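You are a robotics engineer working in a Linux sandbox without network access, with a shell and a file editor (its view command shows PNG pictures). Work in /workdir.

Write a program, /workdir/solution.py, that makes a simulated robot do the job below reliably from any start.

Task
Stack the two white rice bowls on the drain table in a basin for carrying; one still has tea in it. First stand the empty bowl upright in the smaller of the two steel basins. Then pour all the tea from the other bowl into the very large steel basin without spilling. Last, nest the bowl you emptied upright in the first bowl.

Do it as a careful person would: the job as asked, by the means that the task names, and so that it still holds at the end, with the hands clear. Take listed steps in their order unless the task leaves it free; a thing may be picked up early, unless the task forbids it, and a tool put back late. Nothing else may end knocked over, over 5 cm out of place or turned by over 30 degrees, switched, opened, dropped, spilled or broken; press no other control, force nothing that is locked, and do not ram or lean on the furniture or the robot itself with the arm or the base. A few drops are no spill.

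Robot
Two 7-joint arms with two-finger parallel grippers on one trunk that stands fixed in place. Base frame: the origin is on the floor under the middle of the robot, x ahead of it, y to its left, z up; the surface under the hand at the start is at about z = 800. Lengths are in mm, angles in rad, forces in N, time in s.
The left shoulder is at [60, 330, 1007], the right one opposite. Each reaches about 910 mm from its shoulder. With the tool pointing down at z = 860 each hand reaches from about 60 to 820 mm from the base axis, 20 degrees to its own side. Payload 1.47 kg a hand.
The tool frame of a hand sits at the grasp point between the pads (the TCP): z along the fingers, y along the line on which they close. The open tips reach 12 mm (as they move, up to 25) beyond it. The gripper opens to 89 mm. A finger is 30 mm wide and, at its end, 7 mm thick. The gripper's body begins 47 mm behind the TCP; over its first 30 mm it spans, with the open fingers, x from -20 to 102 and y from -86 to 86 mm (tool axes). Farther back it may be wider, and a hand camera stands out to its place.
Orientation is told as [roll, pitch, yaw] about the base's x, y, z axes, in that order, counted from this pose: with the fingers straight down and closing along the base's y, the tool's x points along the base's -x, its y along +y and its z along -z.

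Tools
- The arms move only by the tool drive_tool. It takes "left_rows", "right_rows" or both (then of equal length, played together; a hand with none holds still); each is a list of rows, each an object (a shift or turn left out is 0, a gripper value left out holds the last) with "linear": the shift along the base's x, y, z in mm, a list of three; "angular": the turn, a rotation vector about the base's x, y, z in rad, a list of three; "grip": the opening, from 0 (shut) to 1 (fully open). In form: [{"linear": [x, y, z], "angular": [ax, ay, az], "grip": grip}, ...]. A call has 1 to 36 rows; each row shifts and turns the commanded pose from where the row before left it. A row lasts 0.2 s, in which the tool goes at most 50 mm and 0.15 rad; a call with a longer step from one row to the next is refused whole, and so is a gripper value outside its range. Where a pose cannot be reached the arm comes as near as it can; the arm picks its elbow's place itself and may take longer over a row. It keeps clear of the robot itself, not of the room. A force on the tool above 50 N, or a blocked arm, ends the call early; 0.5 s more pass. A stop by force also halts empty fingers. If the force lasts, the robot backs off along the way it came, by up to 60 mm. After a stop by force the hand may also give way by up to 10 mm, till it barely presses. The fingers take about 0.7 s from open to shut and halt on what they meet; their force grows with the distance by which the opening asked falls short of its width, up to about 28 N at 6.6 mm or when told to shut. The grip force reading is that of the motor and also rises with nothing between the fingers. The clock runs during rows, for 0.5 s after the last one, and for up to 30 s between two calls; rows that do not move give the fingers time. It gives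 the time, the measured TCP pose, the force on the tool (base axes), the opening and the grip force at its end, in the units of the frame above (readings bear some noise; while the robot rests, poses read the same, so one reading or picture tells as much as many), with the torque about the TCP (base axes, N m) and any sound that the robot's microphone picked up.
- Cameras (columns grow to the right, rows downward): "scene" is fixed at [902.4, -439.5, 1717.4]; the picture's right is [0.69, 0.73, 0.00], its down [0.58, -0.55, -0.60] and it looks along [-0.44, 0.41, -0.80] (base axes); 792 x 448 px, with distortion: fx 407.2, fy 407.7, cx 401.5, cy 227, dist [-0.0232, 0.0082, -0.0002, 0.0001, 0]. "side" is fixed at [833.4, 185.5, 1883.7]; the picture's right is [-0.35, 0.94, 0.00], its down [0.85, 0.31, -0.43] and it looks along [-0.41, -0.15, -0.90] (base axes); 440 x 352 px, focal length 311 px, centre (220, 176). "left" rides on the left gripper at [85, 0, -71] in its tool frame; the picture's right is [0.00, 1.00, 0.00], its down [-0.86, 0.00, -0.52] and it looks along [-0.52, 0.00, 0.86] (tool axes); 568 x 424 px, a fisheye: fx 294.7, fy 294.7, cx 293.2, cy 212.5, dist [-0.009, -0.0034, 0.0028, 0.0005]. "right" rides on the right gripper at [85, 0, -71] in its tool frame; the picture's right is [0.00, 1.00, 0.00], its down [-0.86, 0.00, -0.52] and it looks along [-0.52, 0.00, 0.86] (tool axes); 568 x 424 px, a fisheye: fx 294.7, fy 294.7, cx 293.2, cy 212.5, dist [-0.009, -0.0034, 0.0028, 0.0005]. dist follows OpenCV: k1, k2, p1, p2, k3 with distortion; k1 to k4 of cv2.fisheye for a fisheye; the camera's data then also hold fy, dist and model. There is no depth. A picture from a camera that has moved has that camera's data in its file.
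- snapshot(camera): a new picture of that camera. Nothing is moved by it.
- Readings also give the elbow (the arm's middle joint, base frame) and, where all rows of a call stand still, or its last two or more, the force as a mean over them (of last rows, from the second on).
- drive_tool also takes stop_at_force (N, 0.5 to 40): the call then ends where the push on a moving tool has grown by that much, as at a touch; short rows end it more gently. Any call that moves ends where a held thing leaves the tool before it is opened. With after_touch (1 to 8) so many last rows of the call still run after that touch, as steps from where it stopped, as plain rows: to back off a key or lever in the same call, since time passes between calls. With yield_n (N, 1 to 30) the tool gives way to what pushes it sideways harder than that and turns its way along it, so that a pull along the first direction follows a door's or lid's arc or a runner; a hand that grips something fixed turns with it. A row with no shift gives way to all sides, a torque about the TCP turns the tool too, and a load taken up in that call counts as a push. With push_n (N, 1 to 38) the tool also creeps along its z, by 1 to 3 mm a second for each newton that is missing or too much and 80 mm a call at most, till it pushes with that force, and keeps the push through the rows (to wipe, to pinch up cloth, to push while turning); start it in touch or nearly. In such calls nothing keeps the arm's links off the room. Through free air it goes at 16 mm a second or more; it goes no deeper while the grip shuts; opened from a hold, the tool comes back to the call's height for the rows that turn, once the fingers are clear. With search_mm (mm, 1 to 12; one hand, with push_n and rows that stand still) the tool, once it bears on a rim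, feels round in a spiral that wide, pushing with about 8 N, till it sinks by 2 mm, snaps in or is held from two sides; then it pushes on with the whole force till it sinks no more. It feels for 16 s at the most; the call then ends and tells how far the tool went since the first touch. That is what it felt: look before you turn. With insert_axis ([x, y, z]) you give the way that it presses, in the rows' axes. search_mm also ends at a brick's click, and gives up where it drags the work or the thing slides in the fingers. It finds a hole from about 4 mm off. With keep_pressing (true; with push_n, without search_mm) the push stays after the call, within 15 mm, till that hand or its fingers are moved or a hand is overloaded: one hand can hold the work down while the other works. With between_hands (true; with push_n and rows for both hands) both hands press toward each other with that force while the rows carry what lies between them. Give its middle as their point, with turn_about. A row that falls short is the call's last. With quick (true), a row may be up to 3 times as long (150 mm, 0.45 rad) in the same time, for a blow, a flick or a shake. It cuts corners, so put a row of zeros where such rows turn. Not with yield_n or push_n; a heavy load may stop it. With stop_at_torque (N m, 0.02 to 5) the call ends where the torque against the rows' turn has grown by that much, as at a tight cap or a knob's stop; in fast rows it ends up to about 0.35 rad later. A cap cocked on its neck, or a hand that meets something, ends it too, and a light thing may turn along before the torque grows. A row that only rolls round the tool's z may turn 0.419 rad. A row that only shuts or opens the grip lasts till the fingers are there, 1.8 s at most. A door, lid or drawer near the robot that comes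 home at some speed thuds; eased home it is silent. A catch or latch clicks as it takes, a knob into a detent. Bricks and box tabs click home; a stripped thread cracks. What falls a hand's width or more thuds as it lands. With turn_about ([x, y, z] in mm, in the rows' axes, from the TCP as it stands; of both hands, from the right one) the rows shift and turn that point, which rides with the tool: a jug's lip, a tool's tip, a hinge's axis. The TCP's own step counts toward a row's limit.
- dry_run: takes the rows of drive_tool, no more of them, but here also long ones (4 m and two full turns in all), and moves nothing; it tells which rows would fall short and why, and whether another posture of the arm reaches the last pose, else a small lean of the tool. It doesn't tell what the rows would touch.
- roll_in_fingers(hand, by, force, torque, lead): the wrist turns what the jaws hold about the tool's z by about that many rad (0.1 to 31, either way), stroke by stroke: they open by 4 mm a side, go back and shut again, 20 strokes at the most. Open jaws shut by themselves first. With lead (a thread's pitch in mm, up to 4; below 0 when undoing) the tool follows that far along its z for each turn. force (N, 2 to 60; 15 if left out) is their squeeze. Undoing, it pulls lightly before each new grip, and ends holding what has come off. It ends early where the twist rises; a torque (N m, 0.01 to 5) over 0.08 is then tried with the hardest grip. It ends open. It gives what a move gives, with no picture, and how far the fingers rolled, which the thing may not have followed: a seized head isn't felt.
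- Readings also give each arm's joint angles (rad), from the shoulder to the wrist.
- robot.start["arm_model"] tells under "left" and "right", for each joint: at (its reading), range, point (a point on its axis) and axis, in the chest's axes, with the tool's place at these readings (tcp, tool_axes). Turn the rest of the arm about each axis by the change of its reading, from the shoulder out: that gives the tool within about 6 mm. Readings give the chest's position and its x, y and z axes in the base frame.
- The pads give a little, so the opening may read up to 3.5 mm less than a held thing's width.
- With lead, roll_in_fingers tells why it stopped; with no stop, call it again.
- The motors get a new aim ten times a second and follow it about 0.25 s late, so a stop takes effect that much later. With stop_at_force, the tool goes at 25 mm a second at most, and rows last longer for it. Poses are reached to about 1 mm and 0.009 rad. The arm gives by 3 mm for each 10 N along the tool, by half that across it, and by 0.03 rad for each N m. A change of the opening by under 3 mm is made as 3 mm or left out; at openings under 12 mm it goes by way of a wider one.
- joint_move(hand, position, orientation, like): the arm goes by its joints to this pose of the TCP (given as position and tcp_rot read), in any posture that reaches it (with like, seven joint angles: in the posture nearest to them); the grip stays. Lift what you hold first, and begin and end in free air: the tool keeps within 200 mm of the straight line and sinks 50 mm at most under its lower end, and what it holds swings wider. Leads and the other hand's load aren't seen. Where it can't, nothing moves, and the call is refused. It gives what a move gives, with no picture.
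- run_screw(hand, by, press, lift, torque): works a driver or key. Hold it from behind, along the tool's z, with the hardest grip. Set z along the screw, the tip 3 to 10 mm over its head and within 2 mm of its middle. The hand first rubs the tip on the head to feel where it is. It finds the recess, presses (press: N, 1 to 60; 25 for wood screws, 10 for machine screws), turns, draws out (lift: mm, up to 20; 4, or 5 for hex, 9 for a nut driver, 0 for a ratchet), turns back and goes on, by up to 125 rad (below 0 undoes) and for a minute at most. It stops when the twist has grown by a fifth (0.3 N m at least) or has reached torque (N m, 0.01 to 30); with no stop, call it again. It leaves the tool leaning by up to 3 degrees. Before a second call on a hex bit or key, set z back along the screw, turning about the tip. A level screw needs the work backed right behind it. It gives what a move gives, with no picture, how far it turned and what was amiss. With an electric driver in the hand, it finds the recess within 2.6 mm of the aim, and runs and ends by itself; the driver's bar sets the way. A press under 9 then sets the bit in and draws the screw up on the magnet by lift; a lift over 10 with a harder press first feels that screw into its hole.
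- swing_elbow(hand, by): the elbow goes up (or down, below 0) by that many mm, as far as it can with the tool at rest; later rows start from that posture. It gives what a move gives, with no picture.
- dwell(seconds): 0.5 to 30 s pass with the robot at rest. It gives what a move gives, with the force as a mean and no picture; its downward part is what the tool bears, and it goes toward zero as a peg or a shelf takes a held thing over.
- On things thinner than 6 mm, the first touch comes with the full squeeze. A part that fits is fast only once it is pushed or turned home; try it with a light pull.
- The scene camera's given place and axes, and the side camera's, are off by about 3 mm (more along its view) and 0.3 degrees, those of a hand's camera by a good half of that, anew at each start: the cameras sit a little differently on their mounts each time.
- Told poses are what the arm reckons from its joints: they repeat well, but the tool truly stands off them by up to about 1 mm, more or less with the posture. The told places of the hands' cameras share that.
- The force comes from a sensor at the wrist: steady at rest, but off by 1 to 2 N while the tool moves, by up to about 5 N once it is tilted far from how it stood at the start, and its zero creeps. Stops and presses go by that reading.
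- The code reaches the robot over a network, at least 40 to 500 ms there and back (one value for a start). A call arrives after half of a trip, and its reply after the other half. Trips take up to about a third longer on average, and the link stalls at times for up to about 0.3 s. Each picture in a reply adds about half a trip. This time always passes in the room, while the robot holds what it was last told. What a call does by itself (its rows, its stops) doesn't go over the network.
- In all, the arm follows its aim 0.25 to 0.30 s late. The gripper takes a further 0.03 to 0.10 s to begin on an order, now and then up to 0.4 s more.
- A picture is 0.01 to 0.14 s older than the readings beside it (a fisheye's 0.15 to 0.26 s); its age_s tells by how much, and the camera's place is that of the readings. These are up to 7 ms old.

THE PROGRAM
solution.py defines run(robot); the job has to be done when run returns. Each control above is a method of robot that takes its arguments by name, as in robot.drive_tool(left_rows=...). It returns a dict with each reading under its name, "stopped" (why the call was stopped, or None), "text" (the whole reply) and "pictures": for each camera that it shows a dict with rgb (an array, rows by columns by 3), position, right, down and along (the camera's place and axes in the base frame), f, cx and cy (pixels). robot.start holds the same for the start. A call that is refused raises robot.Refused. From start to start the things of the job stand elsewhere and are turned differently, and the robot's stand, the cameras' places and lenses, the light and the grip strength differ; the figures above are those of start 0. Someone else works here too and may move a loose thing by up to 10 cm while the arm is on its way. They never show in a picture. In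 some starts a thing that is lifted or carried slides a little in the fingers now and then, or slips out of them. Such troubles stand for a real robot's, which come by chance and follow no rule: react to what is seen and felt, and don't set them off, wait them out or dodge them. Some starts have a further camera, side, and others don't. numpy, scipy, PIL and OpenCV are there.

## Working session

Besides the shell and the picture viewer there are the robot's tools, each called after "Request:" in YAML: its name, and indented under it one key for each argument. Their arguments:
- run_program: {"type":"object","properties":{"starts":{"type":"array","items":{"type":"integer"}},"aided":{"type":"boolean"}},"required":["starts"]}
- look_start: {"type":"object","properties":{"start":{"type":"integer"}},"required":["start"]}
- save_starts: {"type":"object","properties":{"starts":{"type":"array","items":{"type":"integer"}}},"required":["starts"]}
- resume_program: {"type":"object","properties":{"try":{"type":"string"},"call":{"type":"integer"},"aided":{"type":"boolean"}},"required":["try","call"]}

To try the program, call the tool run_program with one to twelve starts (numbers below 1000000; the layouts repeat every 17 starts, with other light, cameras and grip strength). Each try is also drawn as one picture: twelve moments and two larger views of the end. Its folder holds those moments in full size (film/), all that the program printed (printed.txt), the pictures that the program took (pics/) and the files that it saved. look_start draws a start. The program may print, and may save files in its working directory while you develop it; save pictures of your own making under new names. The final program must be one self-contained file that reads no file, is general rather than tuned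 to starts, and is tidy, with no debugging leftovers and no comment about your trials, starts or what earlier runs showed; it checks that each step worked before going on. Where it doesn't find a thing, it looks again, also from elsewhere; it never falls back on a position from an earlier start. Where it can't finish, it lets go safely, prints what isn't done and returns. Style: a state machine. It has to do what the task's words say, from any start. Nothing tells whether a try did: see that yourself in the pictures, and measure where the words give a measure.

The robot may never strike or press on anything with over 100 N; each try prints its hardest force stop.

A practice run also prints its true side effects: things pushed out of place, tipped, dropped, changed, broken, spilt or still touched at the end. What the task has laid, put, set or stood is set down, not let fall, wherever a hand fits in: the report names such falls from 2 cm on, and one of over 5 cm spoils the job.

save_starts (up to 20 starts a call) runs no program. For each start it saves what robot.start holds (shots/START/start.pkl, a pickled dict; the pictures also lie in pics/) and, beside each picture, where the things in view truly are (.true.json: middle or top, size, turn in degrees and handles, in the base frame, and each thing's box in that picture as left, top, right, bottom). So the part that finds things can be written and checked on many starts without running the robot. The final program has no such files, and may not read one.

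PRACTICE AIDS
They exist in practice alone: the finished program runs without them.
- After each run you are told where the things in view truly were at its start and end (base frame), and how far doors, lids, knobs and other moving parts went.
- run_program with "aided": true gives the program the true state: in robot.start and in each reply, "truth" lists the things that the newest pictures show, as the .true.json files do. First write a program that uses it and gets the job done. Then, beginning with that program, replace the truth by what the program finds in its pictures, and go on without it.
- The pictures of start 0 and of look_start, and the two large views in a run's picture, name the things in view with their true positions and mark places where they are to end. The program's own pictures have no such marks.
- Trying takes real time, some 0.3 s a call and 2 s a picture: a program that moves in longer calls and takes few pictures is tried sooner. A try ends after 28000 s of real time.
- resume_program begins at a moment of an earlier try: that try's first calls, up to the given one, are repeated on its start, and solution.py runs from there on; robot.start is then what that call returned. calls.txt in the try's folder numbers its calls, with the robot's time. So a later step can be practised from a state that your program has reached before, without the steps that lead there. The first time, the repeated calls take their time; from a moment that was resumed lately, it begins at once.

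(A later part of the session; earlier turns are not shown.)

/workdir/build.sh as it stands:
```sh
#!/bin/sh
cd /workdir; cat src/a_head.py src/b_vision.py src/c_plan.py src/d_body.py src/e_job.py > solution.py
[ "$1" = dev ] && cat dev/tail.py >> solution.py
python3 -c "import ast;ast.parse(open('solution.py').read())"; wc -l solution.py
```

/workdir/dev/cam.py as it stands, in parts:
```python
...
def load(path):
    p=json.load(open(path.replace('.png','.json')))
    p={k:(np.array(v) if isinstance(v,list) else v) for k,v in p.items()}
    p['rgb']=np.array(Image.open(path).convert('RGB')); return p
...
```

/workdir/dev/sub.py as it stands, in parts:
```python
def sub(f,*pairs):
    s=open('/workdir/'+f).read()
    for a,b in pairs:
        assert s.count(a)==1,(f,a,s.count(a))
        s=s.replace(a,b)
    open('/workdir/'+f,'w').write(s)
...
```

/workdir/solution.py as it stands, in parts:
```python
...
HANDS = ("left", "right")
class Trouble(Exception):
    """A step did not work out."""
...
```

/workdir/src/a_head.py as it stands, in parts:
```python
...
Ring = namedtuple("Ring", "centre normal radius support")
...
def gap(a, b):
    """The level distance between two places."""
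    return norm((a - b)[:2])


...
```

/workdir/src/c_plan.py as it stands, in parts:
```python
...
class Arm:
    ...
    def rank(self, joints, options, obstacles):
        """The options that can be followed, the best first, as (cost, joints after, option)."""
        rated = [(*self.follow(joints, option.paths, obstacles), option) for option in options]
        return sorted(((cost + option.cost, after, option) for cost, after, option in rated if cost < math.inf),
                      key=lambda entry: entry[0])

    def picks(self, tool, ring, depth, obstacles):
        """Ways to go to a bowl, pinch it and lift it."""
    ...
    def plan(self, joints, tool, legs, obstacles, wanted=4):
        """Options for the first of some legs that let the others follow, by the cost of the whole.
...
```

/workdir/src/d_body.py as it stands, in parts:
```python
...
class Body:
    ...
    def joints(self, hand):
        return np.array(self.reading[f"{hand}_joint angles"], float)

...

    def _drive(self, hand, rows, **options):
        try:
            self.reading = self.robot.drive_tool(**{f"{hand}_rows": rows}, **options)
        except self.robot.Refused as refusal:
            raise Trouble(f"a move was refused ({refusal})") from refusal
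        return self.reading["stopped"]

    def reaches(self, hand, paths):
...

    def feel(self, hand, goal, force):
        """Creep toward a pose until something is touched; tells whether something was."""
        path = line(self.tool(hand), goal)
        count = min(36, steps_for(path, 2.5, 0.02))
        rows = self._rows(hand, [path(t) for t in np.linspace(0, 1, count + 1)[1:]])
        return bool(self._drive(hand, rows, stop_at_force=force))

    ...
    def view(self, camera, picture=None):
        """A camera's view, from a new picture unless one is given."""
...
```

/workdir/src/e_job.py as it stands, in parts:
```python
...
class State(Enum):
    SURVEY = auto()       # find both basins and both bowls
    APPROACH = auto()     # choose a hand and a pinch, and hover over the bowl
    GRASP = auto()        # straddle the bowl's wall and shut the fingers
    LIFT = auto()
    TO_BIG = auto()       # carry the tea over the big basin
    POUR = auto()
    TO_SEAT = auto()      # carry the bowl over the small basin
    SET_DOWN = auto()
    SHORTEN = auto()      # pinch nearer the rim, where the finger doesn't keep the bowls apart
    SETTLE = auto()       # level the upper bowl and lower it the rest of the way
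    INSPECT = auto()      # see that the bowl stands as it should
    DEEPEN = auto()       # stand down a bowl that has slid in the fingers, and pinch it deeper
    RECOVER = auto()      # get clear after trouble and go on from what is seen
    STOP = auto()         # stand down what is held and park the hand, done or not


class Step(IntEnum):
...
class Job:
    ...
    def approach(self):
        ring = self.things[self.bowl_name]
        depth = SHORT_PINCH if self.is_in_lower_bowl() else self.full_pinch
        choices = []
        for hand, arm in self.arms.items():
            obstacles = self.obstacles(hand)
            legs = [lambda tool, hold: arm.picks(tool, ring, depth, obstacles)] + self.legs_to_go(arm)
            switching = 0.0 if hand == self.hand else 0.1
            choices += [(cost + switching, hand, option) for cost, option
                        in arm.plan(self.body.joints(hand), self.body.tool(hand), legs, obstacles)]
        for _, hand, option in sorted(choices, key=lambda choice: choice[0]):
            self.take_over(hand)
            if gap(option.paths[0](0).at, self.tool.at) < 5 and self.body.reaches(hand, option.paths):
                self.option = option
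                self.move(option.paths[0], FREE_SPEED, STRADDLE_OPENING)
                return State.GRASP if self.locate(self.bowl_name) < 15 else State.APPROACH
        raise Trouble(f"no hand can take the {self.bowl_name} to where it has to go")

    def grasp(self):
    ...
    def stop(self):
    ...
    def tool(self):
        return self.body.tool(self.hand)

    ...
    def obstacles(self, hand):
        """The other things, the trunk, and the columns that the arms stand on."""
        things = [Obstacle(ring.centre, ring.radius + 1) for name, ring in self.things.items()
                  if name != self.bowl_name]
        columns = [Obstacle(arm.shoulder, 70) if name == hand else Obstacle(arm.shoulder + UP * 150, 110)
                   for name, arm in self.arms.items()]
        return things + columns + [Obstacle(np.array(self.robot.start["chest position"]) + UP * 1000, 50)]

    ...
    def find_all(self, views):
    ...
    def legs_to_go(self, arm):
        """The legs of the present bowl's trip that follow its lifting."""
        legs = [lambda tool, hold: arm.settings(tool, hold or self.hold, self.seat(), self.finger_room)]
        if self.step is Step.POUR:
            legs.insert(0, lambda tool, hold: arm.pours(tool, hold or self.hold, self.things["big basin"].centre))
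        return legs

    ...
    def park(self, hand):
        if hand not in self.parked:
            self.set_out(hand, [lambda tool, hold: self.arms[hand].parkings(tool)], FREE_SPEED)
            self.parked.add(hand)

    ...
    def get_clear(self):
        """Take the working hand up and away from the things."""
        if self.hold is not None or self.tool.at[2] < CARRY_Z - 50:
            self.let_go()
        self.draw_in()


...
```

```bash
cd /workdir && cut -c1-220 runs/024_start41/trace.txt | tail -90; cat dev/plan2.py; cat dev/lib.py
```

```text
true w[731, -252, 795]/0 s[500, 147, 829]/0 w[810, 38, 795]/0 b[440, -240, 843]/0
SURVEY t=0 #0 None
    all True big basin [ 441.2 -237.6  886. ] tilt 0.0 s0.69; small basin [499.9 146.2 857. ] tilt 0.0 s0.79; empty bowl [ 728.8 -250.2  820. ] tilt 0.0 s0.85; tea bowl [810.1  38.6 820. ] tilt 0.0 s0.79
APPROACH t=22 #13 right
    saw empty bowl 1 [ 729. -250.  820.] tilt 0.0 s0.86
    advance 2.0
GRASP t=30 #16 right
    saw empty bowl 1 [ 729.5 -250.3  820. ] tilt 0.0 s0.86
    advance 1.9
      #19 drive_tool right 38.9 [709.1, -305.7, 822.1] F [-0.5, -1.1, -0.2] op 29.5 []
LIFT t=41 #20 right
      #22 true w[721, -274, 938]/0 s[500, 147, 829]/0 w[810, 38, 795]/0 b[440, -240, 843]/0
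    held tip [ 51.3  -0.  -20.2] swing 0.6 wall 20.9 mid [ 719.8 -273.   937.1] tilt 0.6 s0.84 op 5.6 truedepth 21.1
    FAKE small basin [411.7 111.  857. ]
TO_SEAT t=45 #22 right
      #25 true w[414, 115, 937]/1 s[500, 147, 829]/0 w[810, 38, 795]/0 b[440, -240, 843]/0
    held tip [ 51.1  -0.1 -19.3] swing 1.4 wall 20.9 mid [412.1 116.1 936.8] tilt 0.8 s0.85 op 5.6 truedepth 19.5
    saw small basin 1 None
    saw small basin 1 None
    held tip [ 51.2  -0.1 -18.8] swing 1.4 wall 20.9 mid [412.1 116.2 936.3] tilt 0.8 s0.85 op 5.6 truedepth 19.4
    saw small basin 2 None
    saw small basin 2 [500.7 148.9 857. ] tilt 0.0 s0.55
TO_SEAT t=53 #27 right
      #30 true w[502, 152, 938]/0 s[500, 147, 829]/0 w[810, 38, 795]/0 b[440, -240, 843]/0
    held tip [ 51.1  -0.2 -19.9] swing 1.4 wall 20.9 mid [500.8 153.1 937.9] tilt 0.1 s0.85 op 5.6 truedepth 20.0
    saw small basin 1 [498.4 147.4 857. ] tilt 0.0 s0.85
SET_DOWN t=58 #30 right
      #32 true w[500, 152, 879]/0 s[500, 147, 829]/0 w[810, 38, 795]/0 b[440, -240, 843]/0
    held tip [ 50.5  -0.1 -20.4] swing 1.2 wall 21.2 mid [498.3 152.3 879.1] tilt 0.3 s0.82 op 5.6 truedepth 20.3
    saw small basin 1 [500.  148.1 857. ] tilt 0.0 s0.70
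      #34 drive_tool right 67.8 [497.8, 94.8, 858.7] F [-0.4, -0.5, 0.2] op 5.6 ["stopped in row 14 (right hand): the force on the tool changed by as much as was asked; the commanded pose now lies on the row's line, as f
INSPECT t=74 #37 right
      #38 true w[501, 154, 831]/0 s[500, 147, 829]/0 w[810, 38, 795]/0 b[440, -240, 843]/0
    saw small basin 1 [497.4 146.7 857. ] tilt 0.0 s0.85
    saw empty bowl 1 [499.4 154.  857.4] tilt 0.0 s0.90
    FAKE tea bowl [756.9 117.3 820. ]
APPROACH t=74 #39 right
APPROACH: no hand can take the tea bowl to where it has to go
RECOVER t=74 #39 right
    saw big basin 2 None
    saw small basin 2 [500.1 142.  857. ] tilt 0.0 s0.67
    saw tea bowl 1 [809.   39.1 820. ] tilt 0.0 s0.78
APPROACH t=82 #43 right
APPROACH: no hand can take the tea bowl to where it has to go
RECOVER t=82 #43 right
    saw big basin 2 None
    saw small basin 2 [499.8 147.1 857. ] tilt 0.0 s0.60
    saw tea bowl 1 [806.  38. 820.] tilt 0.0 s0.81
APPROACH t=93 #48 right
APPROACH: no hand can take the tea bowl to where it has to go
RECOVER t=93 #48 right
    saw big basin 2 None
    saw small basin 2 [500.2 146.9 857. ] tilt 0.0 s0.60
    saw tea bowl 1 [807.5  37.3 820. ] tilt 0.0 s0.84
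APPROACH t=104 #53 right
APPROACH: no hand can take the tea bowl to where it has to go
RECOVER t=104 #53 right
    saw big basin 2 None
    saw small basin 2 [500.3 145.1 857. ] tilt 0.0 s0.55
    saw tea bowl 1 [807.6  38.  820. ] tilt 0.0 s0.84
APPROACH t=114 #58 right
APPROACH: no hand can take the tea bowl to where it has to go
RECOVER t=114 #58 right
    saw big basin 2 None
    saw small basin 2 [500.8 145.7 857. ] tilt 0.0 s0.58
    saw tea bowl 1 [807.4  37.2 820. ] tilt 0.0 s0.81
APPROACH t=125 #63 right
APPROACH: no hand can take the tea bowl to where it has to go
RECOVER t=125 #63 right
    saw big basin 2 None
    saw small basin 2 [500.9 146.1 857. ] tilt 0.0 s0.61
    saw tea bowl 1 [807.   37.2 820. ] tilt 0.0 s0.81
APPROACH t=136 #68 right
APPROACH: no hand can take the tea bowl to where it has to go
RECOVER t=136 #68 right
    saw big basin 2 None
    saw small basin 2 [500.6 146.9 857. ] tilt 0.0 s0.59
    saw tea bowl 1 [808.7  39.2 820. ] tilt 0.0 s0.85
APPROACH t=148 #73 right
APPROACH: no hand can take the tea bowl to where it has to go
STOP t=148 #73 right
Not done: pour the tea into the big basin; nest the emptied bowl in the first.
import json,time
exec(open('/workdir/dev/lib.py').read())
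J=float(sys.argv[1]); rng=np.random.default_rng(int(sys.argv[2]) if len(sys.argv)>2 else 0); mode=sys.argv[3] if len(sys.argv)>3 else 'bowl'
class R: pass
for i in range(17):
    s=pickle.load(open(f'/workdir/shots/{i}/start.pkl','rb')); T=json.load(open(f'/workdir/shots/{i}/pics/000_scene.true.json'))['things']
    bowls=sorted([t['centre'] for t in T if t['name']=='white rice bowl'],key=lambda c:c[1])
    e,t=[np.array([*b[:2],820.]) for b in bowls]
    sm=np.array([*[x for x in T if x['name']=='steel basin'][0]['centre'][:2],857.]); bg=np.array([*[x for x in T if x['name']=='big steel basin'][0]['centre'][:2],886.])
    out=f'{i:2d}'
    for step in (Step.STAND,Step.POUR):
        r=R(); r.start=s; j=Job(r); j.step=step
        while True:
            d=heading(rng.uniform(-math.pi,math.pi))*J
            p=dict(e=e,t=t,sm=sm,bg=bg); k=('e' if step is Step.STAND else 't') if mode=='bowl' else 'sm'; p[k]=p[k]+d
            if J==0 or (mode=='bowl' and p[k][0]>bg[0]+270 and gap(p['e'],p['t'])>125) or (mode!='bowl' and gap(p['sm'],bg)>245 and bg[0]-70<p['sm'][0]<bg[0]+110): break
        j.things={'big basin':Ring(bg,UP,148,1),'small basin':Ring(p['sm'],UP,91,1),'tea bowl':Ring(p['t'],UP,60.4,1),'empty bowl':Ring(p['e'] if step is Step.STAND else np.r_[p['sm'][:2],856],UP,60.4,1)}
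        out+=f' | {step.name} {p[k][:2].round()}'
        for h,a in j.arms.items():
            t0=time.time(); ob=j.obstacles(h); ring=j.things[j.bowl_name]
            f=a.plan(j.body.joints(h),j.body.tool(h),[lambda tool,hold:a.picks(tool,ring,j.full_pinch,ob)]+j.legs_to_go(a),ob)
            out+=f' {h[0]} '+('%.1f'%f[0][0] if f else '---')+'(%.0fs)'%(time.time()-t0)
    print(out,flush=True)
import sys, glob, pickle, math
import numpy as np
src=''.join(open('/workdir/src/%s.py'%n).read() for n in ('a_head','b_vision','c_plan','d_body','e_job'))
exec(src)
np.set_printoptions(precision=1, suppress=True, linewidth=200)
def tool_of(reading,hand):
    axes = Rotation.from_euler("xyz", reading[f"{hand}_tcp_rot"]).as_matrix() @ FINGERS_DOWN
    return Pose(np.array(reading[f"{hand}_position"], float), axes)
def view_of(e, hide_bowl=True):
    v=View(e['pic']); cam=e['cam']
    if cam in HANDS:
        tool=tool_of(e['reading'],cam)
        for part in finger_parts(e['reading'][cam+'_opening']) + [box((-38, 38), (-58, 58), (-70, -47))]:
            v.hide(tool.at + part @ tool.axes.T)
        if e['hold'] is not None and hide_bowl:
            b=compose(tool,inverse(Pose(*e['hold']))); n=b.axes[:,2]
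            v.hide(np.vstack([circle(b.at + n*h, n, r, 24) for r,h in BOWL_PROFILE]))
    return v
def logs(pat='/workdir/runs/0*/log.pkl'):
    for f in sorted(glob.glob(pat)):
        d=pickle.load(open(f,'rb'))
        if isinstance(d,dict): yield f.split('/')[-2], d
def tr(e,name): return [t for t in e['truth'] or [] if t['name']==name]
```

```bash
cd /workdir && cat > dev/p41.py <<'EOF'
import time
exec(open('/workdir/dev/lib.py').read())
d=pickle.load(open('runs/024_start41/log.pkl','rb'))
class R: pass
r=R(); r.start=d['start']; j=Job(r)
n,name,st=[s for s in d['states'] if s[1]=='approach'][-1]
j.things={k: Ring(np.array(v[0]), np.array(v[1]), v[2], v[3]) for k, v in st['things'].items()}
j.step=Step(st['steps_done']); j.hand=st['hand']
e=[e for e in d['log'] if e['n']<=n][-1]
np.set_printoptions(precision=2)
for label,reading in (('log',e['reading']),('start',d['start'])):
    j.body.reading=reading
    for h,a in j.arms.items():
        ob=j.obstacles(h); ring=j.things[j.bowl_name]
        t0=time.time()
        opts=list(a.picks(j.body.tool(h),ring,j.full_pinch,ob)); rk=a.rank(j.body.joints(h),opts,ob)
        f=a.plan(j.body.joints(h),j.body.tool(h),[lambda tool,hold:a.picks(tool,ring,j.full_pinch,ob)]+j.legs_to_go(a),ob)
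        print(label,h,j.body.joints(h),j.body.tool(h).at,len(opts),len(rk),[round(c,2) for c,_ in f],'%.1fs'%(time.time()-t0))
print(a.low,a.high)
EOF
python3 dev/p41.py
```

```text
log left [ 0.07 -0.61 -0.49  1.82 -0.28  1.87 -1.99] [ 269.6  540.3 1196.7] 29 10 [] 3.4s
log right [ 2.89 -0.87 -1.98  1.32 -0.97  1.08 -2.68] [698.  -16.6 987.2] 28 0 [] 0.3s
start left [ 0.69 -0.17  0.09  1.34  0.02  1.97 -2.36] [ 312.9   69.8 1263. ] 30 10 [] 4.6s
start right [ 1.34 -0.45 -0.54  1.52 -0.25  2.01 -2.4 ] [ 339.9 -194.8 1257. ] 29 6 [0.93, 1.01, 1.23, 1.34] 3.7s
[-3.05 -2.02 -3.05 -0.05 -3.05 -1.66 -3.05] [3.05 2.06 3.05 3.16 3.05 3.11 3.05]
```

```bash
cd /workdir && cat dev/sub.py && python3 - <<'EOF'
exec(open('/workdir/dev/sub.py').read())
import inspect
print([k for k in dir() if not k.startswith('_')])
EOF
cat dev/exp.py; cat runs/024_start41/calls.txt | sed -n 36,46p | cut -c1-160
```

```text
def sub(f,*pairs):
    s=open('/workdir/'+f).read()
    for a,b in pairs:
        assert s.count(a)==1,(f,a,s.count(a))
        s=s.replace(a,b)
    open('/workdir/'+f,'w').write(s)
def between(f,a,b,new):
    s=open('/workdir/'+f).read(); i=s.index(a); j=s.index(b,i) if b else len(s)
    open('/workdir/'+f,'w').write(s[:i]+new+s[j:])
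['between', 'inspect', 'sub']
# usage: exp.py run n  (body of the experiment on stdin) -> solution.py
import sys,pickle,subprocess,json
run,n=sys.argv[1],int(sys.argv[2])
d=pickle.load(open('/workdir/runs/%s/log.pkl'%run,'rb'))
st=[s for s in d['states'] if s[0]<=n][-1][2]
st['fixed']=[c for c in d['start']['pictures'] if c not in ('left','right')]
subprocess.run(['/workdir/build.sh','dev'])
keep={k:d['start'][k] for k in ('arm_model','chest position','chest axes')}
s=open('/workdir/solution.py').read()
s=s.replace("    spy = _Spy(robot);","    robot.start.update(robot.dwell(seconds=0.5)); robot.start.update(%r); robot.start.setdefault('pictures',{})\n    spy = _Spy(robot);"%json.loads(json.dumps(keep)))
s+='''
def _from(job, state, stop=()):
    while state is not State.STOP and state not in stop: state = getattr(job, state.name.lower())()
def EXPERIMENT(job):
    _load(job, %r)
'''%st+''.join('    '+l for l in sys.stdin)
open('/workdir/solution.py','w').write(s)
36 71.8 s drive_tool
37 73.5 s drive_tool
38 73.7 s snapshot
39 74.2 s snapshot
40 79.4 s dry_run
41 81.9 s drive_tool
42 82.2 s snapshot
43 82.5 s snapshot
44 90.4 s drive_tool
45 90.7 s dry_run
46 92.9 s drive_tool
```

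View /workdir/runs/024_start41/film.png

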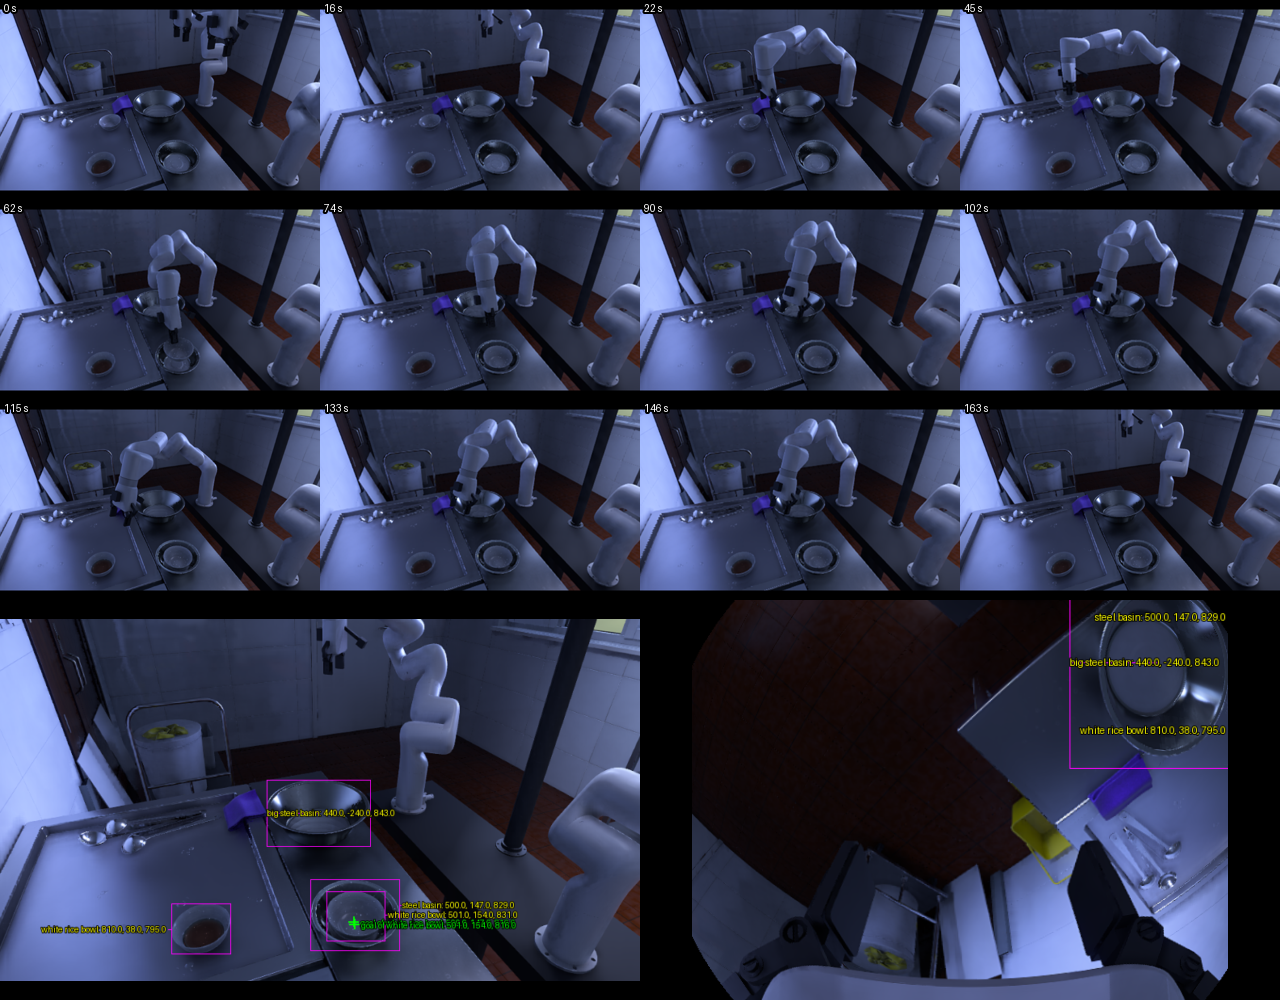

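```bash
cd /workdir && python3 - <<'EOF'
exec(open('/workdir/dev/sub.py').read())
sub('src/d_body.py',
('''    def _drive(self, hand, rows, **options):
        try:
            self.reading = self.robot.drive_tool(**{f"{hand}_rows": rows}, **options)
        except self.robot.Refused as refusal:
            raise Trouble(f"a move was refused ({refusal})") from refusal
        return self.reading["stopped"]
''','''    def _order(self, control, **arguments):
        """Tells why the move was stopped, or None."""
        try:
            self.reading = control(**arguments)
        except self.robot.Refused as refusal:
            raise Trouble(f"a move was refused ({refusal})") from refusal
        return self.reading["stopped"]

    def _drive(self, hand, rows, **options):
        return self._order(self.robot.drive_tool, **{f"{hand}_rows": rows}, **options)
'''),
('''    def feel(self, hand, goal, force):''','''    def unwind(self, hand):
        """Where the hand is, take the orientation of the start and the posture most like that of the start."""
        start = self.robot.start
        stopped = self._order(self.robot.joint_move, hand=hand, position=self.tool(hand).at.tolist(),
                              orientation=list(start[f"{hand}_tcp_rot"]), like=list(start[f"{hand}_joint angles"]))
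        if stopped:
            raise Trouble(f"the {hand} hand was stopped ({stopped})")

    def feel(self, hand, goal, force):'''))
sub('src/e_job.py',
('''    GRASP = auto() ''','''    UNWIND = auto()       # undo a twisted posture of the arms, from which no way leads on
    GRASP = auto() '''),
('''        raise Trouble(f"no hand can take the {self.bowl_name} to where it has to go")
''','''        if self.parked != set(HANDS):
            return State.UNWIND
        raise Trouble(f"no hand can take the {self.bowl_name} to where it has to go")

    def unwind(self):
        if self.hand:
            self.get_clear()
        for hand in HANDS:
            self.park(hand)
        for hand in HANDS:
            self.body.unwind(hand)
        return State.APPROACH
'''))
EOF
cp runs/024_start41/solution.py /tmp/old41.py; sed -n '/^def EXPERIMENT/,$p' /tmp/old41.py > dev/stress.py
./build.sh dev; (echo; cat dev/stress.py) >> solution.py
```

```text
1383 solution.py
```

Request:
run_program:
  starts: [41]
  aided: true

```text
start 41: the program ran to its end; ended at 289 s after 131 calls; force stops 0; side effects: none; picture: runs/025_start41/film.png
truly, at the start (base frame, mm): white rice bowl middle [731.0, -252.0, 795.0], turned 98.0 degrees; steel basin middle [500.0, 147.0, 829.0], turned -105.0 degrees; white rice bowl middle [810.0, 38.0, 795.0], turned 13.0 degrees; big steel basin middle [440.0, -240.0, 843.0], turned -90.0 degrees; bowl top [731.0, -252.0, 777.0], turned 98.0 degrees
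truly, at the end (base frame, mm): white rice bowl middle [499.0, 153.0, 831.0], turned 178.0 degrees; steel basin middle [500.0, 147.0, 829.0], turned -105.0 degrees; white rice bowl middle [499.0, 154.0, 841.0], turned 39.0 degrees; big steel basin middle [440.0, -240.0, 843.0], turned -90.0 degrees; bowl top [499.0, 153.0, 813.0], turned 178.0 degrees
The tea bowl has slid in the fingers; taking it anew. | The tea bowl has slid in the fingers; taking it anew. | Done: the tea is in the big basin and the bowls are stacked in the small one.
```

```bash
cd /workdir && grep -v '^    ' runs/025_start41/trace.txt | cut -c1-200; grep -n 'joint_move' runs/025_start41/calls.txt; grep -A6 UNWIND runs/025_start41/trace.txt | cut -c1-300
```

```text
true w[731, -252, 795]/0 s[500, 147, 829]/0 w[810, 38, 795]/0 b[440, -240, 843]/0
SURVEY t=0 #0 None
APPROACH t=22 #13 right
GRASP t=29 #16 right
APPROACH t=35 #19 right
GRASP t=41 #22 right
LIFT t=51 #26 right
TO_SEAT t=56 #28 right
TO_SEAT t=74 #39 right
SET_DOWN t=78 #42 right
INSPECT t=94 #49 right
APPROACH t=94 #51 right
UNWIND t=94 #51 right
APPROACH t=109 #55 right
APPROACH t=126 #59 right
GRASP t=134 #62 right
LIFT t=144 #66 right
DEEPEN t=149 #68 right
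The tea bowl has slid in the fingers; taking it anew.
LIFT t=163 #75 right
TO_BIG t=168 #77 right
TO_BIG t=178 #80 right
POUR t=183 #83 right
DEEPEN t=226 #97 right
The tea bowl has slid in the fingers; taking it anew.
LIFT t=240 #104 right
TO_SEAT t=244 #106 right
TO_SEAT t=250 #109 right
SET_DOWN t=253 #112 right
SHORTEN t=265 #118 right
SETTLE t=270 #121 right
INSPECT t=282 #127 right
STOP t=282 #129 right
Done: the tea is in the big basin and the bowls are stacked in the small one.
54:54 107.0 s joint_move
55:55 109.0 s joint_move
UNWIND t=94 #51 right
APPROACH t=109 #55 right
    saw tea bowl 1 None
    saw tea bowl 1 [810.2  35.4 820. ] tilt 0.0 s0.94
    advance 0.9
APPROACH t=126 #59 right
    saw tea bowl 1 [809.5  34.8 820. ] tilt 0.0 s0.78
```

View /workdir/runs/025_start41/film.png

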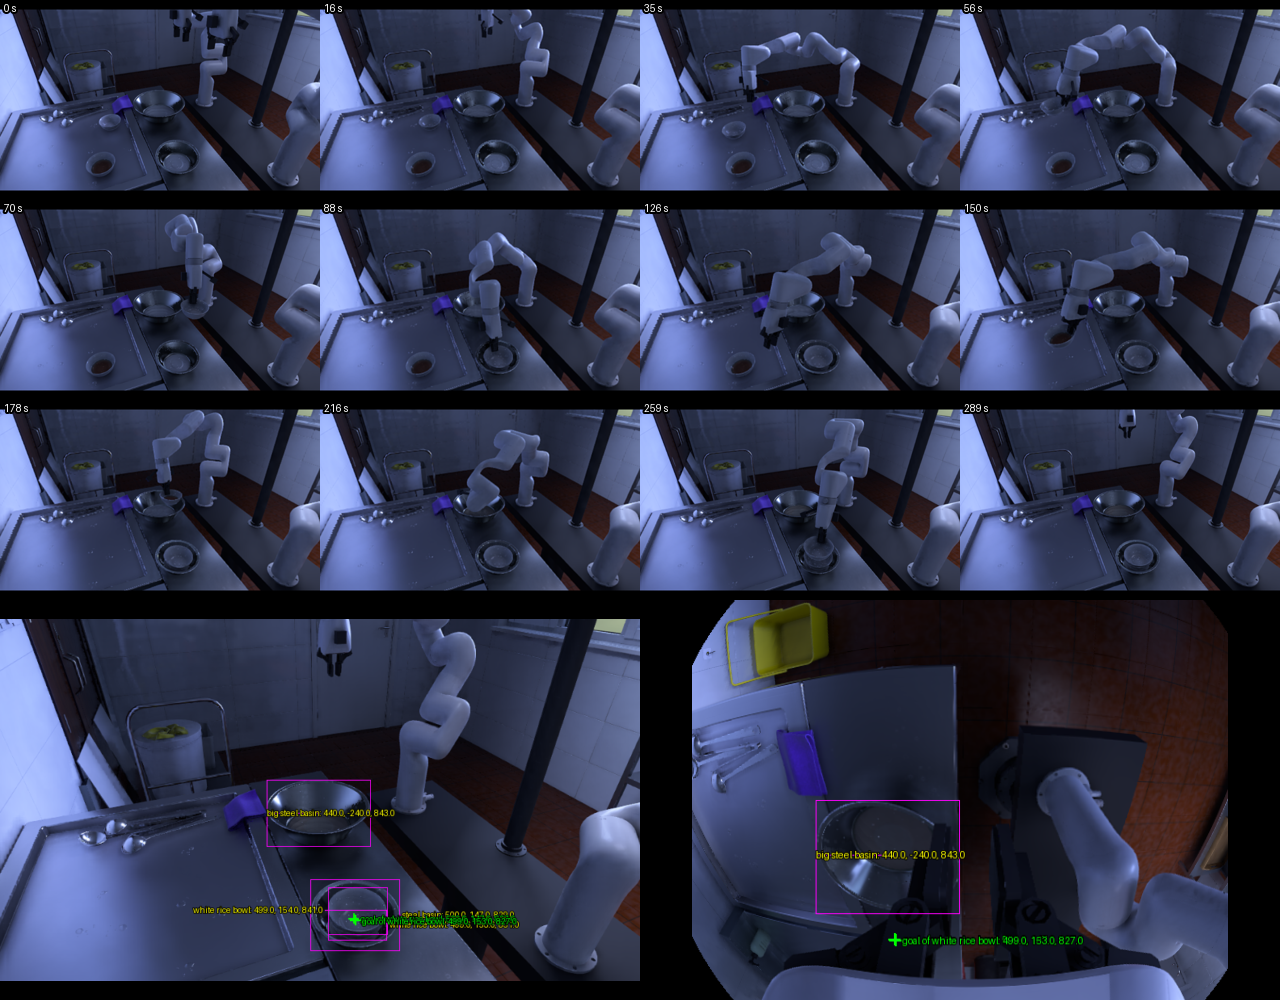

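```bash
cd /workdir && python3 dev/exp.py 025_start41 80 <<'EOF'
job.stop()
print('held', job.hold)
EOF
```

```text
1383 solution.py
```

Request:
resume_program:
  try: "runs/025_start41"
  call: 77
  aided: true

```text
start 41: the program ran to its end; ended at 194 s after 12 calls; force stops 0; side effects: none; picture: runs/026_start41/film.png
truly, at the start (base frame, mm): white rice bowl middle [731.0, -252.0, 795.0], turned 98.0 degrees; steel basin middle [500.0, 147.0, 829.0], turned -105.0 degrees; white rice bowl middle [810.0, 38.0, 795.0], turned 13.0 degrees; big steel basin middle [440.0, -240.0, 843.0], turned -90.0 degrees; bowl top [731.0, -252.0, 777.0], turned 98.0 degrees
truly, at the end (base frame, mm): white rice bowl middle [499.0, 152.0, 831.0], turned 179.0 degrees; steel basin middle [500.0, 147.0, 829.0], turned -105.0 degrees; white rice bowl middle [807.0, 37.0, 795.0], turned 18.0 degrees; big steel basin middle [440.0, -240.0, 843.0], turned -90.0 degrees; bowl top [499.0, 152.0, 813.0], turned 179.0 degrees
held None
```

```bash
cd /workdir && ls shots | sort -n | tr '\n' ' '; echo; for d in shots/*; do ls $d/pics | grep -c side; done | sort | uniq -c; ./build.sh; awk 'length>120{print FILENAME": "FNR": "length}' solution.py; python3 - <<'EOF'
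import ast,re
s=open('/workdir/solution.py').read(); t=ast.parse(s)
names=set()
for n in ast.walk(t):
    if isinstance(n,(ast.FunctionDef,ast.ClassDef)): names.add(n.name)
    if isinstance(n,ast.Assign):
        for tg in n.targets:
            for x in ast.walk(tg):
                if isinstance(x,ast.Name): names.add(x.id)
                if isinstance(x,ast.Attribute): names.add(x.attr)
    if isinstance(n,(ast.Import,ast.ImportFrom)):
        for a in n.names: names.add(a.asname or a.name)
for k in sorted(names):
    c=len(re.findall(r'\b'+re.escape(k)+r'\b',s))
    if c<2: print('unused',k)
EOF
python3 -m pyflakes solution.py; python3 -m pycodestyle --max-line-length=120 solution.py | head
```

```text
0 1 2 3 4 5 6 7 8 9 10 11 12 13 14 15 16 17 18 19 20 21 22 23 24 25 26 27 28 29 30 31 32 33 34 35 36 
     37 3
1306 solution.py
unused approach
unused deepen
unused inspect
unused recover
unused set_down
unused settle
unused shorten
unused survey
unused to_big
unused to_seat
python3.13: No module named pyflakes
python3.13: No module named pycodestyle
```

Request:
save_starts:
  starts: [1000,2001,3002,4003,5004,10005,20006,50007,70008,100009,200010,300011,400012,500013,600014,700015,800016,900017,950018,999999]

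```text
shots/1000: start.pkl, pics/000_scene.true.json, pics/000_right.true.json, pics/000_left.true.json, pics/000_side.true.json
shots/2001: start.pkl, pics/000_scene.true.json, pics/000_right.true.json, pics/000_left.true.json, pics/000_side.true.json
shots/3002: start.pkl, pics/000_scene.true.json, pics/000_right.true.json, pics/000_left.true.json, pics/000_side.true.json
shots/4003: start.pkl, pics/000_scene.true.json, pics/000_right.true.json, pics/000_left.true.json, pics/000_side.true.json
shots/5004: start.pkl, pics/000_scene.true.json, pics/000_right.true.json, pics/000_left.true.json, pics/000_side.true.json
shots/10005: start.pkl, pics/000_scene.true.json, pics/000_right.true.json, pics/000_left.true.json, pics/000_side.true.json
shots/20006: start.pkl, pics/000_scene.true.json, pics/000_right.true.json, pics/000_left.true.json, pics/000_side.true.json
shots/50007: start.pkl, pics/000_scene.true.json, pics/000_right.true.json, pics/000_left.true.json, pics/000_side.true.json
shots/70008: start.pkl, pics/000_scene.true.json, pics/000_right.true.json, pics/000_left.true.json, pics/000_side.true.json
shots/100009: start.pkl, pics/000_scene.true.json, pics/000_right.true.json, pics/000_left.true.json, pics/000_side.true.json
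shots/200010: start.pkl, pics/000_scene.true.json, pics/000_right.true.json, pics/000_left.true.json, pics/000_side.true.json
shots/300011: start.pkl, pics/000_scene.true.json, pics/000_right.true.json, pics/000_left.true.json, pics/000_side.true.json
shots/400012: start.pkl, pics/000_scene.true.json, pics/000_right.true.json, pics/000_left.true.json, pics/000_side.true.json
shots/500013: start.pkl, pics/000_scene.true.json, pics/000_right.true.json, pics/000_left.true.json, pics/000_side.true.json
shots/600014: start.pkl, pics/000_scene.true.json, pics/000_right.true.json, pics/000_left.true.json, pics/000_side.true.json
shots/700015: start.pkl, pics/000_scene.true.json, pics/000_right.true.json, pics/000_left.true.json, pics/000_side.true.json
shots/800016: start.pkl, pics/000_scene.true.json, pics/000_right.true.json, pics/000_left.true.json, pics/000_side.true.json
shots/900017: start.pkl, pics/000_scene.true.json, pics/000_right.true.json, pics/000_left.true.json, pics/000_side.true.json
shots/950018: start.pkl, pics/000_scene.true.json, pics/000_right.true.json, pics/000_left.true.json, pics/000_side.true.json
shots/999999: start.pkl, pics/000_scene.true.json, pics/000_right.true.json, pics/000_left.true.json, pics/000_side.true.json
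```

```bash
cd /workdir && cat > dev/surv.py <<'EOF'
import json,os
exec(open('/workdir/dev/lib.py').read())
class R: pass
for i in sorted(int(x) for x in os.listdir('shots')):
    if i<100: continue
    s=pickle.load(open(f'shots/{i}/start.pkl','rb')); T=json.load(open(f'shots/{i}/pics/000_scene.true.json'))['things']
    out=f'{i:6d} L{i%17:2d} mean{np.mean(s["pictures"]["scene"]["rgb"]):.0f} '
    for drop in (None,'side'):
        r=R(); r.start=dict(s,pictures={k:v for k,v in s['pictures'].items() if k!=drop}); j=Job(r)
        ok=j.find_all([j.body.view(n,p) for n,p in r.start['pictures'].items()])
        out+=f' | {ok}'
        for k,v in j.things.items():
            nm={'big basin':'big steel basin','small basin':'steel basin'}.get(k,'white rice bowl')
            c=min((np.array(t['centre']) for t in T if t['name']==nm),key=lambda c:gap(c,v.centre))
            out+=f' {k[:3]} {gap(c,v.centre):.0f}/{v.support:.2f}'
        if ok:
            top=[t for t in T if t['name']=='bowl']
            if top: out+=' id '+str(gap(np.array(top[0].get('top',top[0].get('centre'))),j.things['empty bowl'].centre)<15)
    print(out,flush=True)
EOF
python3 dev/surv.py
```

```text
  1000 L14 mean65  | True big 3/0.83 sma 4/0.84 emp 4/0.85 tea 3/0.75 id True | True big 4/0.83 sma 5/0.80 emp 4/0.81 tea 3/0.75 id True
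  2001 L12 mean70  | True big 4/0.70 sma 3/0.77 emp 2/0.71 tea 1/0.61 id True | True big 4/0.70 sma 3/0.77 emp 2/0.71 tea 1/0.61 id True
  3002 L10 mean62  | True big 3/0.83 sma 3/0.73 emp 3/0.83 tea 2/0.77 id True | True big 3/0.80 sma 3/0.73 emp 4/0.83 tea 1/0.73 id True
  4003 L 8 mean72  | True big 2/0.71 sma 2/0.81 emp 1/0.79 tea 2/0.71 id True | True big 3/0.71 sma 5/0.74 emp 2/0.79 tea 4/0.66 id True
  5004 L 6 mean68  | True big 1/0.79 sma 2/0.84 emp 2/0.84 tea 2/0.70 id True | True big 0/0.79 sma 3/0.84 emp 2/0.84 tea 3/0.64 id True
 10005 L 9 mean58  | True big 5/0.74 sma 2/0.84 emp 4/0.84 tea 2/0.74 id True | True big 5/0.74 sma 3/0.70 tea 3/0.74 emp 5/0.83 id True
 20006 L14 mean62  | True big 2/0.80 sma 1/0.87 tea 4/0.70 emp 3/0.76 id True | True big 2/0.80 sma 1/0.87 tea 5/0.70 emp 3/0.67 id True
 50007 L10 mean67  | True big 2/0.82 sma 4/0.66 emp 2/0.84 tea 0/0.72 id True | True big 2/0.82 sma 4/0.64 emp 2/0.84 tea 0/0.72 id True
 70008 L 2 mean75  | True big 4/0.82 sma 2/0.86 emp 2/0.80 tea 3/0.75 id True | True big 4/0.82 sma 3/0.77 emp 3/0.80 tea 3/0.75 id True
100009 L15 mean66  | True big 1/0.76 sma 1/0.86 emp 2/0.76 tea 1/0.63 id True | True big 1/0.76 sma 2/0.86 tea 1/0.62 emp 2/0.69 id True
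200010 L 5 mean67  | True big 1/0.83 sma 3/0.68 tea 3/0.83 emp 1/0.88 id True | True big 1/0.83 sma 3/0.62 tea 3/0.71 emp 1/0.72 id True
300011 L12 mean61  | True big 2/0.81 sma 1/0.75 emp 0/0.81 tea 3/0.78 id True | True big 2/0.81 sma 1/0.70 emp 1/0.77 tea 2/0.70 id True
400012 L 2 mean77  | True big 3/0.74 sma 3/0.83 emp 3/0.75 tea 3/0.68 id True | True big 2/0.70 sma 1/0.69 emp 3/0.75 tea 5/0.62 id True
500013 L 9 mean63  | True big 3/0.81 sma 3/0.69 emp 2/0.88 tea 1/0.77 id True | True big 4/0.77 sma 3/0.64 emp 3/0.88 tea 1/0.77 id True
600014 L16 mean70  | True big 3/0.81 sma 3/0.77 emp 2/0.80 tea 2/0.76 id True | True big 4/0.80 sma 4/0.75 emp 3/0.78 tea 1/0.76 id True
700015 L 6 mean72  | True big 2/0.75 sma 2/0.78 emp 3/0.79 tea 3/0.71 id True | True big 3/0.74 sma 2/0.71 emp 3/0.79 tea 3/0.71 id True
800016 L13 mean80  | True big 5/0.81 sma 4/0.82 emp 4/0.90 tea 3/0.83 id True | True big 5/0.81 sma 5/0.81 emp 4/0.90 tea 3/0.73 id True
900017 L 3 mean68  | True big 3/0.72 sma 2/0.77 tea 2/0.68 emp 2/0.62 id True | True big 3/0.72 sma 3/0.76 tea 2/0.68 emp 2/0.57 id True
950018 L 7 mean67  | True big 5/0.71 sma 4/0.71 emp 4/0.86 tea 2/0.56 id True | True big 4/0.70 sma 4/0.67 emp 4/0.86 tea 3/0.56 id True
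999999 L 8 mean75  | True big 2/0.81 sma 1/0.81 tea 1/0.83 emp 2/0.85 id True | True big 2/0.81 sma 1/0.80 tea 2/0.66 emp 4/0.62 id True
```

```bash
cd /workdir && grep -n -B3 -A2 '^# ------' solution.py; tail -c 100 solution.py | od -c | tail -3; grep -n ' $' solution.py | head
```

```text
52-    """A step did not work out."""
53-
54-
55:# ---------------------------------------------------------------- geometry
56-
57-def norm(vector):
--
143-            for width, inner, outer, zs in ((15, 0, 8, (-5, 25)), (15, 0, 19, (-30, 3)), (18, 5, 42, (-60, -28)))]
144-
145-
146:# ---------------------------------------------------------------- vision
147-
148-def tangents_of(curves):
--
435-                    lambda fit: fit.support, RIM_EDGES, misfit=off_the_pads)
436-
437-
438:# ---------------------------------------------------------------- paths and planning
439-# A path is a function from 0..1 to a Pose.
440-
--
656-        return sorted(found, key=lambda entry: entry[0])
657-
658-
659:# ---------------------------------------------------------------- the robot's controls
660-
661-class Body:
--
755-
756-
757-
758:# ---------------------------------------------------------------- the job
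759-
760-class State(Enum):
0000120               J   o   b   (   r   o   b   o   t   )   .   r   u
0000140   n   (   )  \n
0000144
```

```bash
cd /workdir && python3 - <<'EOF'
import re
for f in ('a_head','b_vision','c_plan','d_body','e_job'):
    p='src/%s.py'%f; s=open(p).read().strip('\n')+'\n'
    if f!='a_head': s='\n\n'+s
    open(p,'w').write(s)
EOF
./build.sh; grep -c '' solution.py; python3 - <<'EOF'
s=open('/workdir/solution.py').read()
print('\n\n\n\n' in s, 'truth' in s, 'open(' in s, 'pickle' in s)
EOF
grep -n 'print(' solution.py
```

```text
1305 solution.py
1305
False False False False
806:                print(f"{state.name}: {trouble}")
814:        print("Not done: " + "; ".join(undone) + "." if undone else
830:        print("The two basins and the two bowls were not all found.")
944:            print("The upper bowl leans a little; seating it anew.")
951:        print(f"The {self.bowl_name} has slid in the fingers; taking it anew.")
982:            print(f"While stopping: {trouble}")
```

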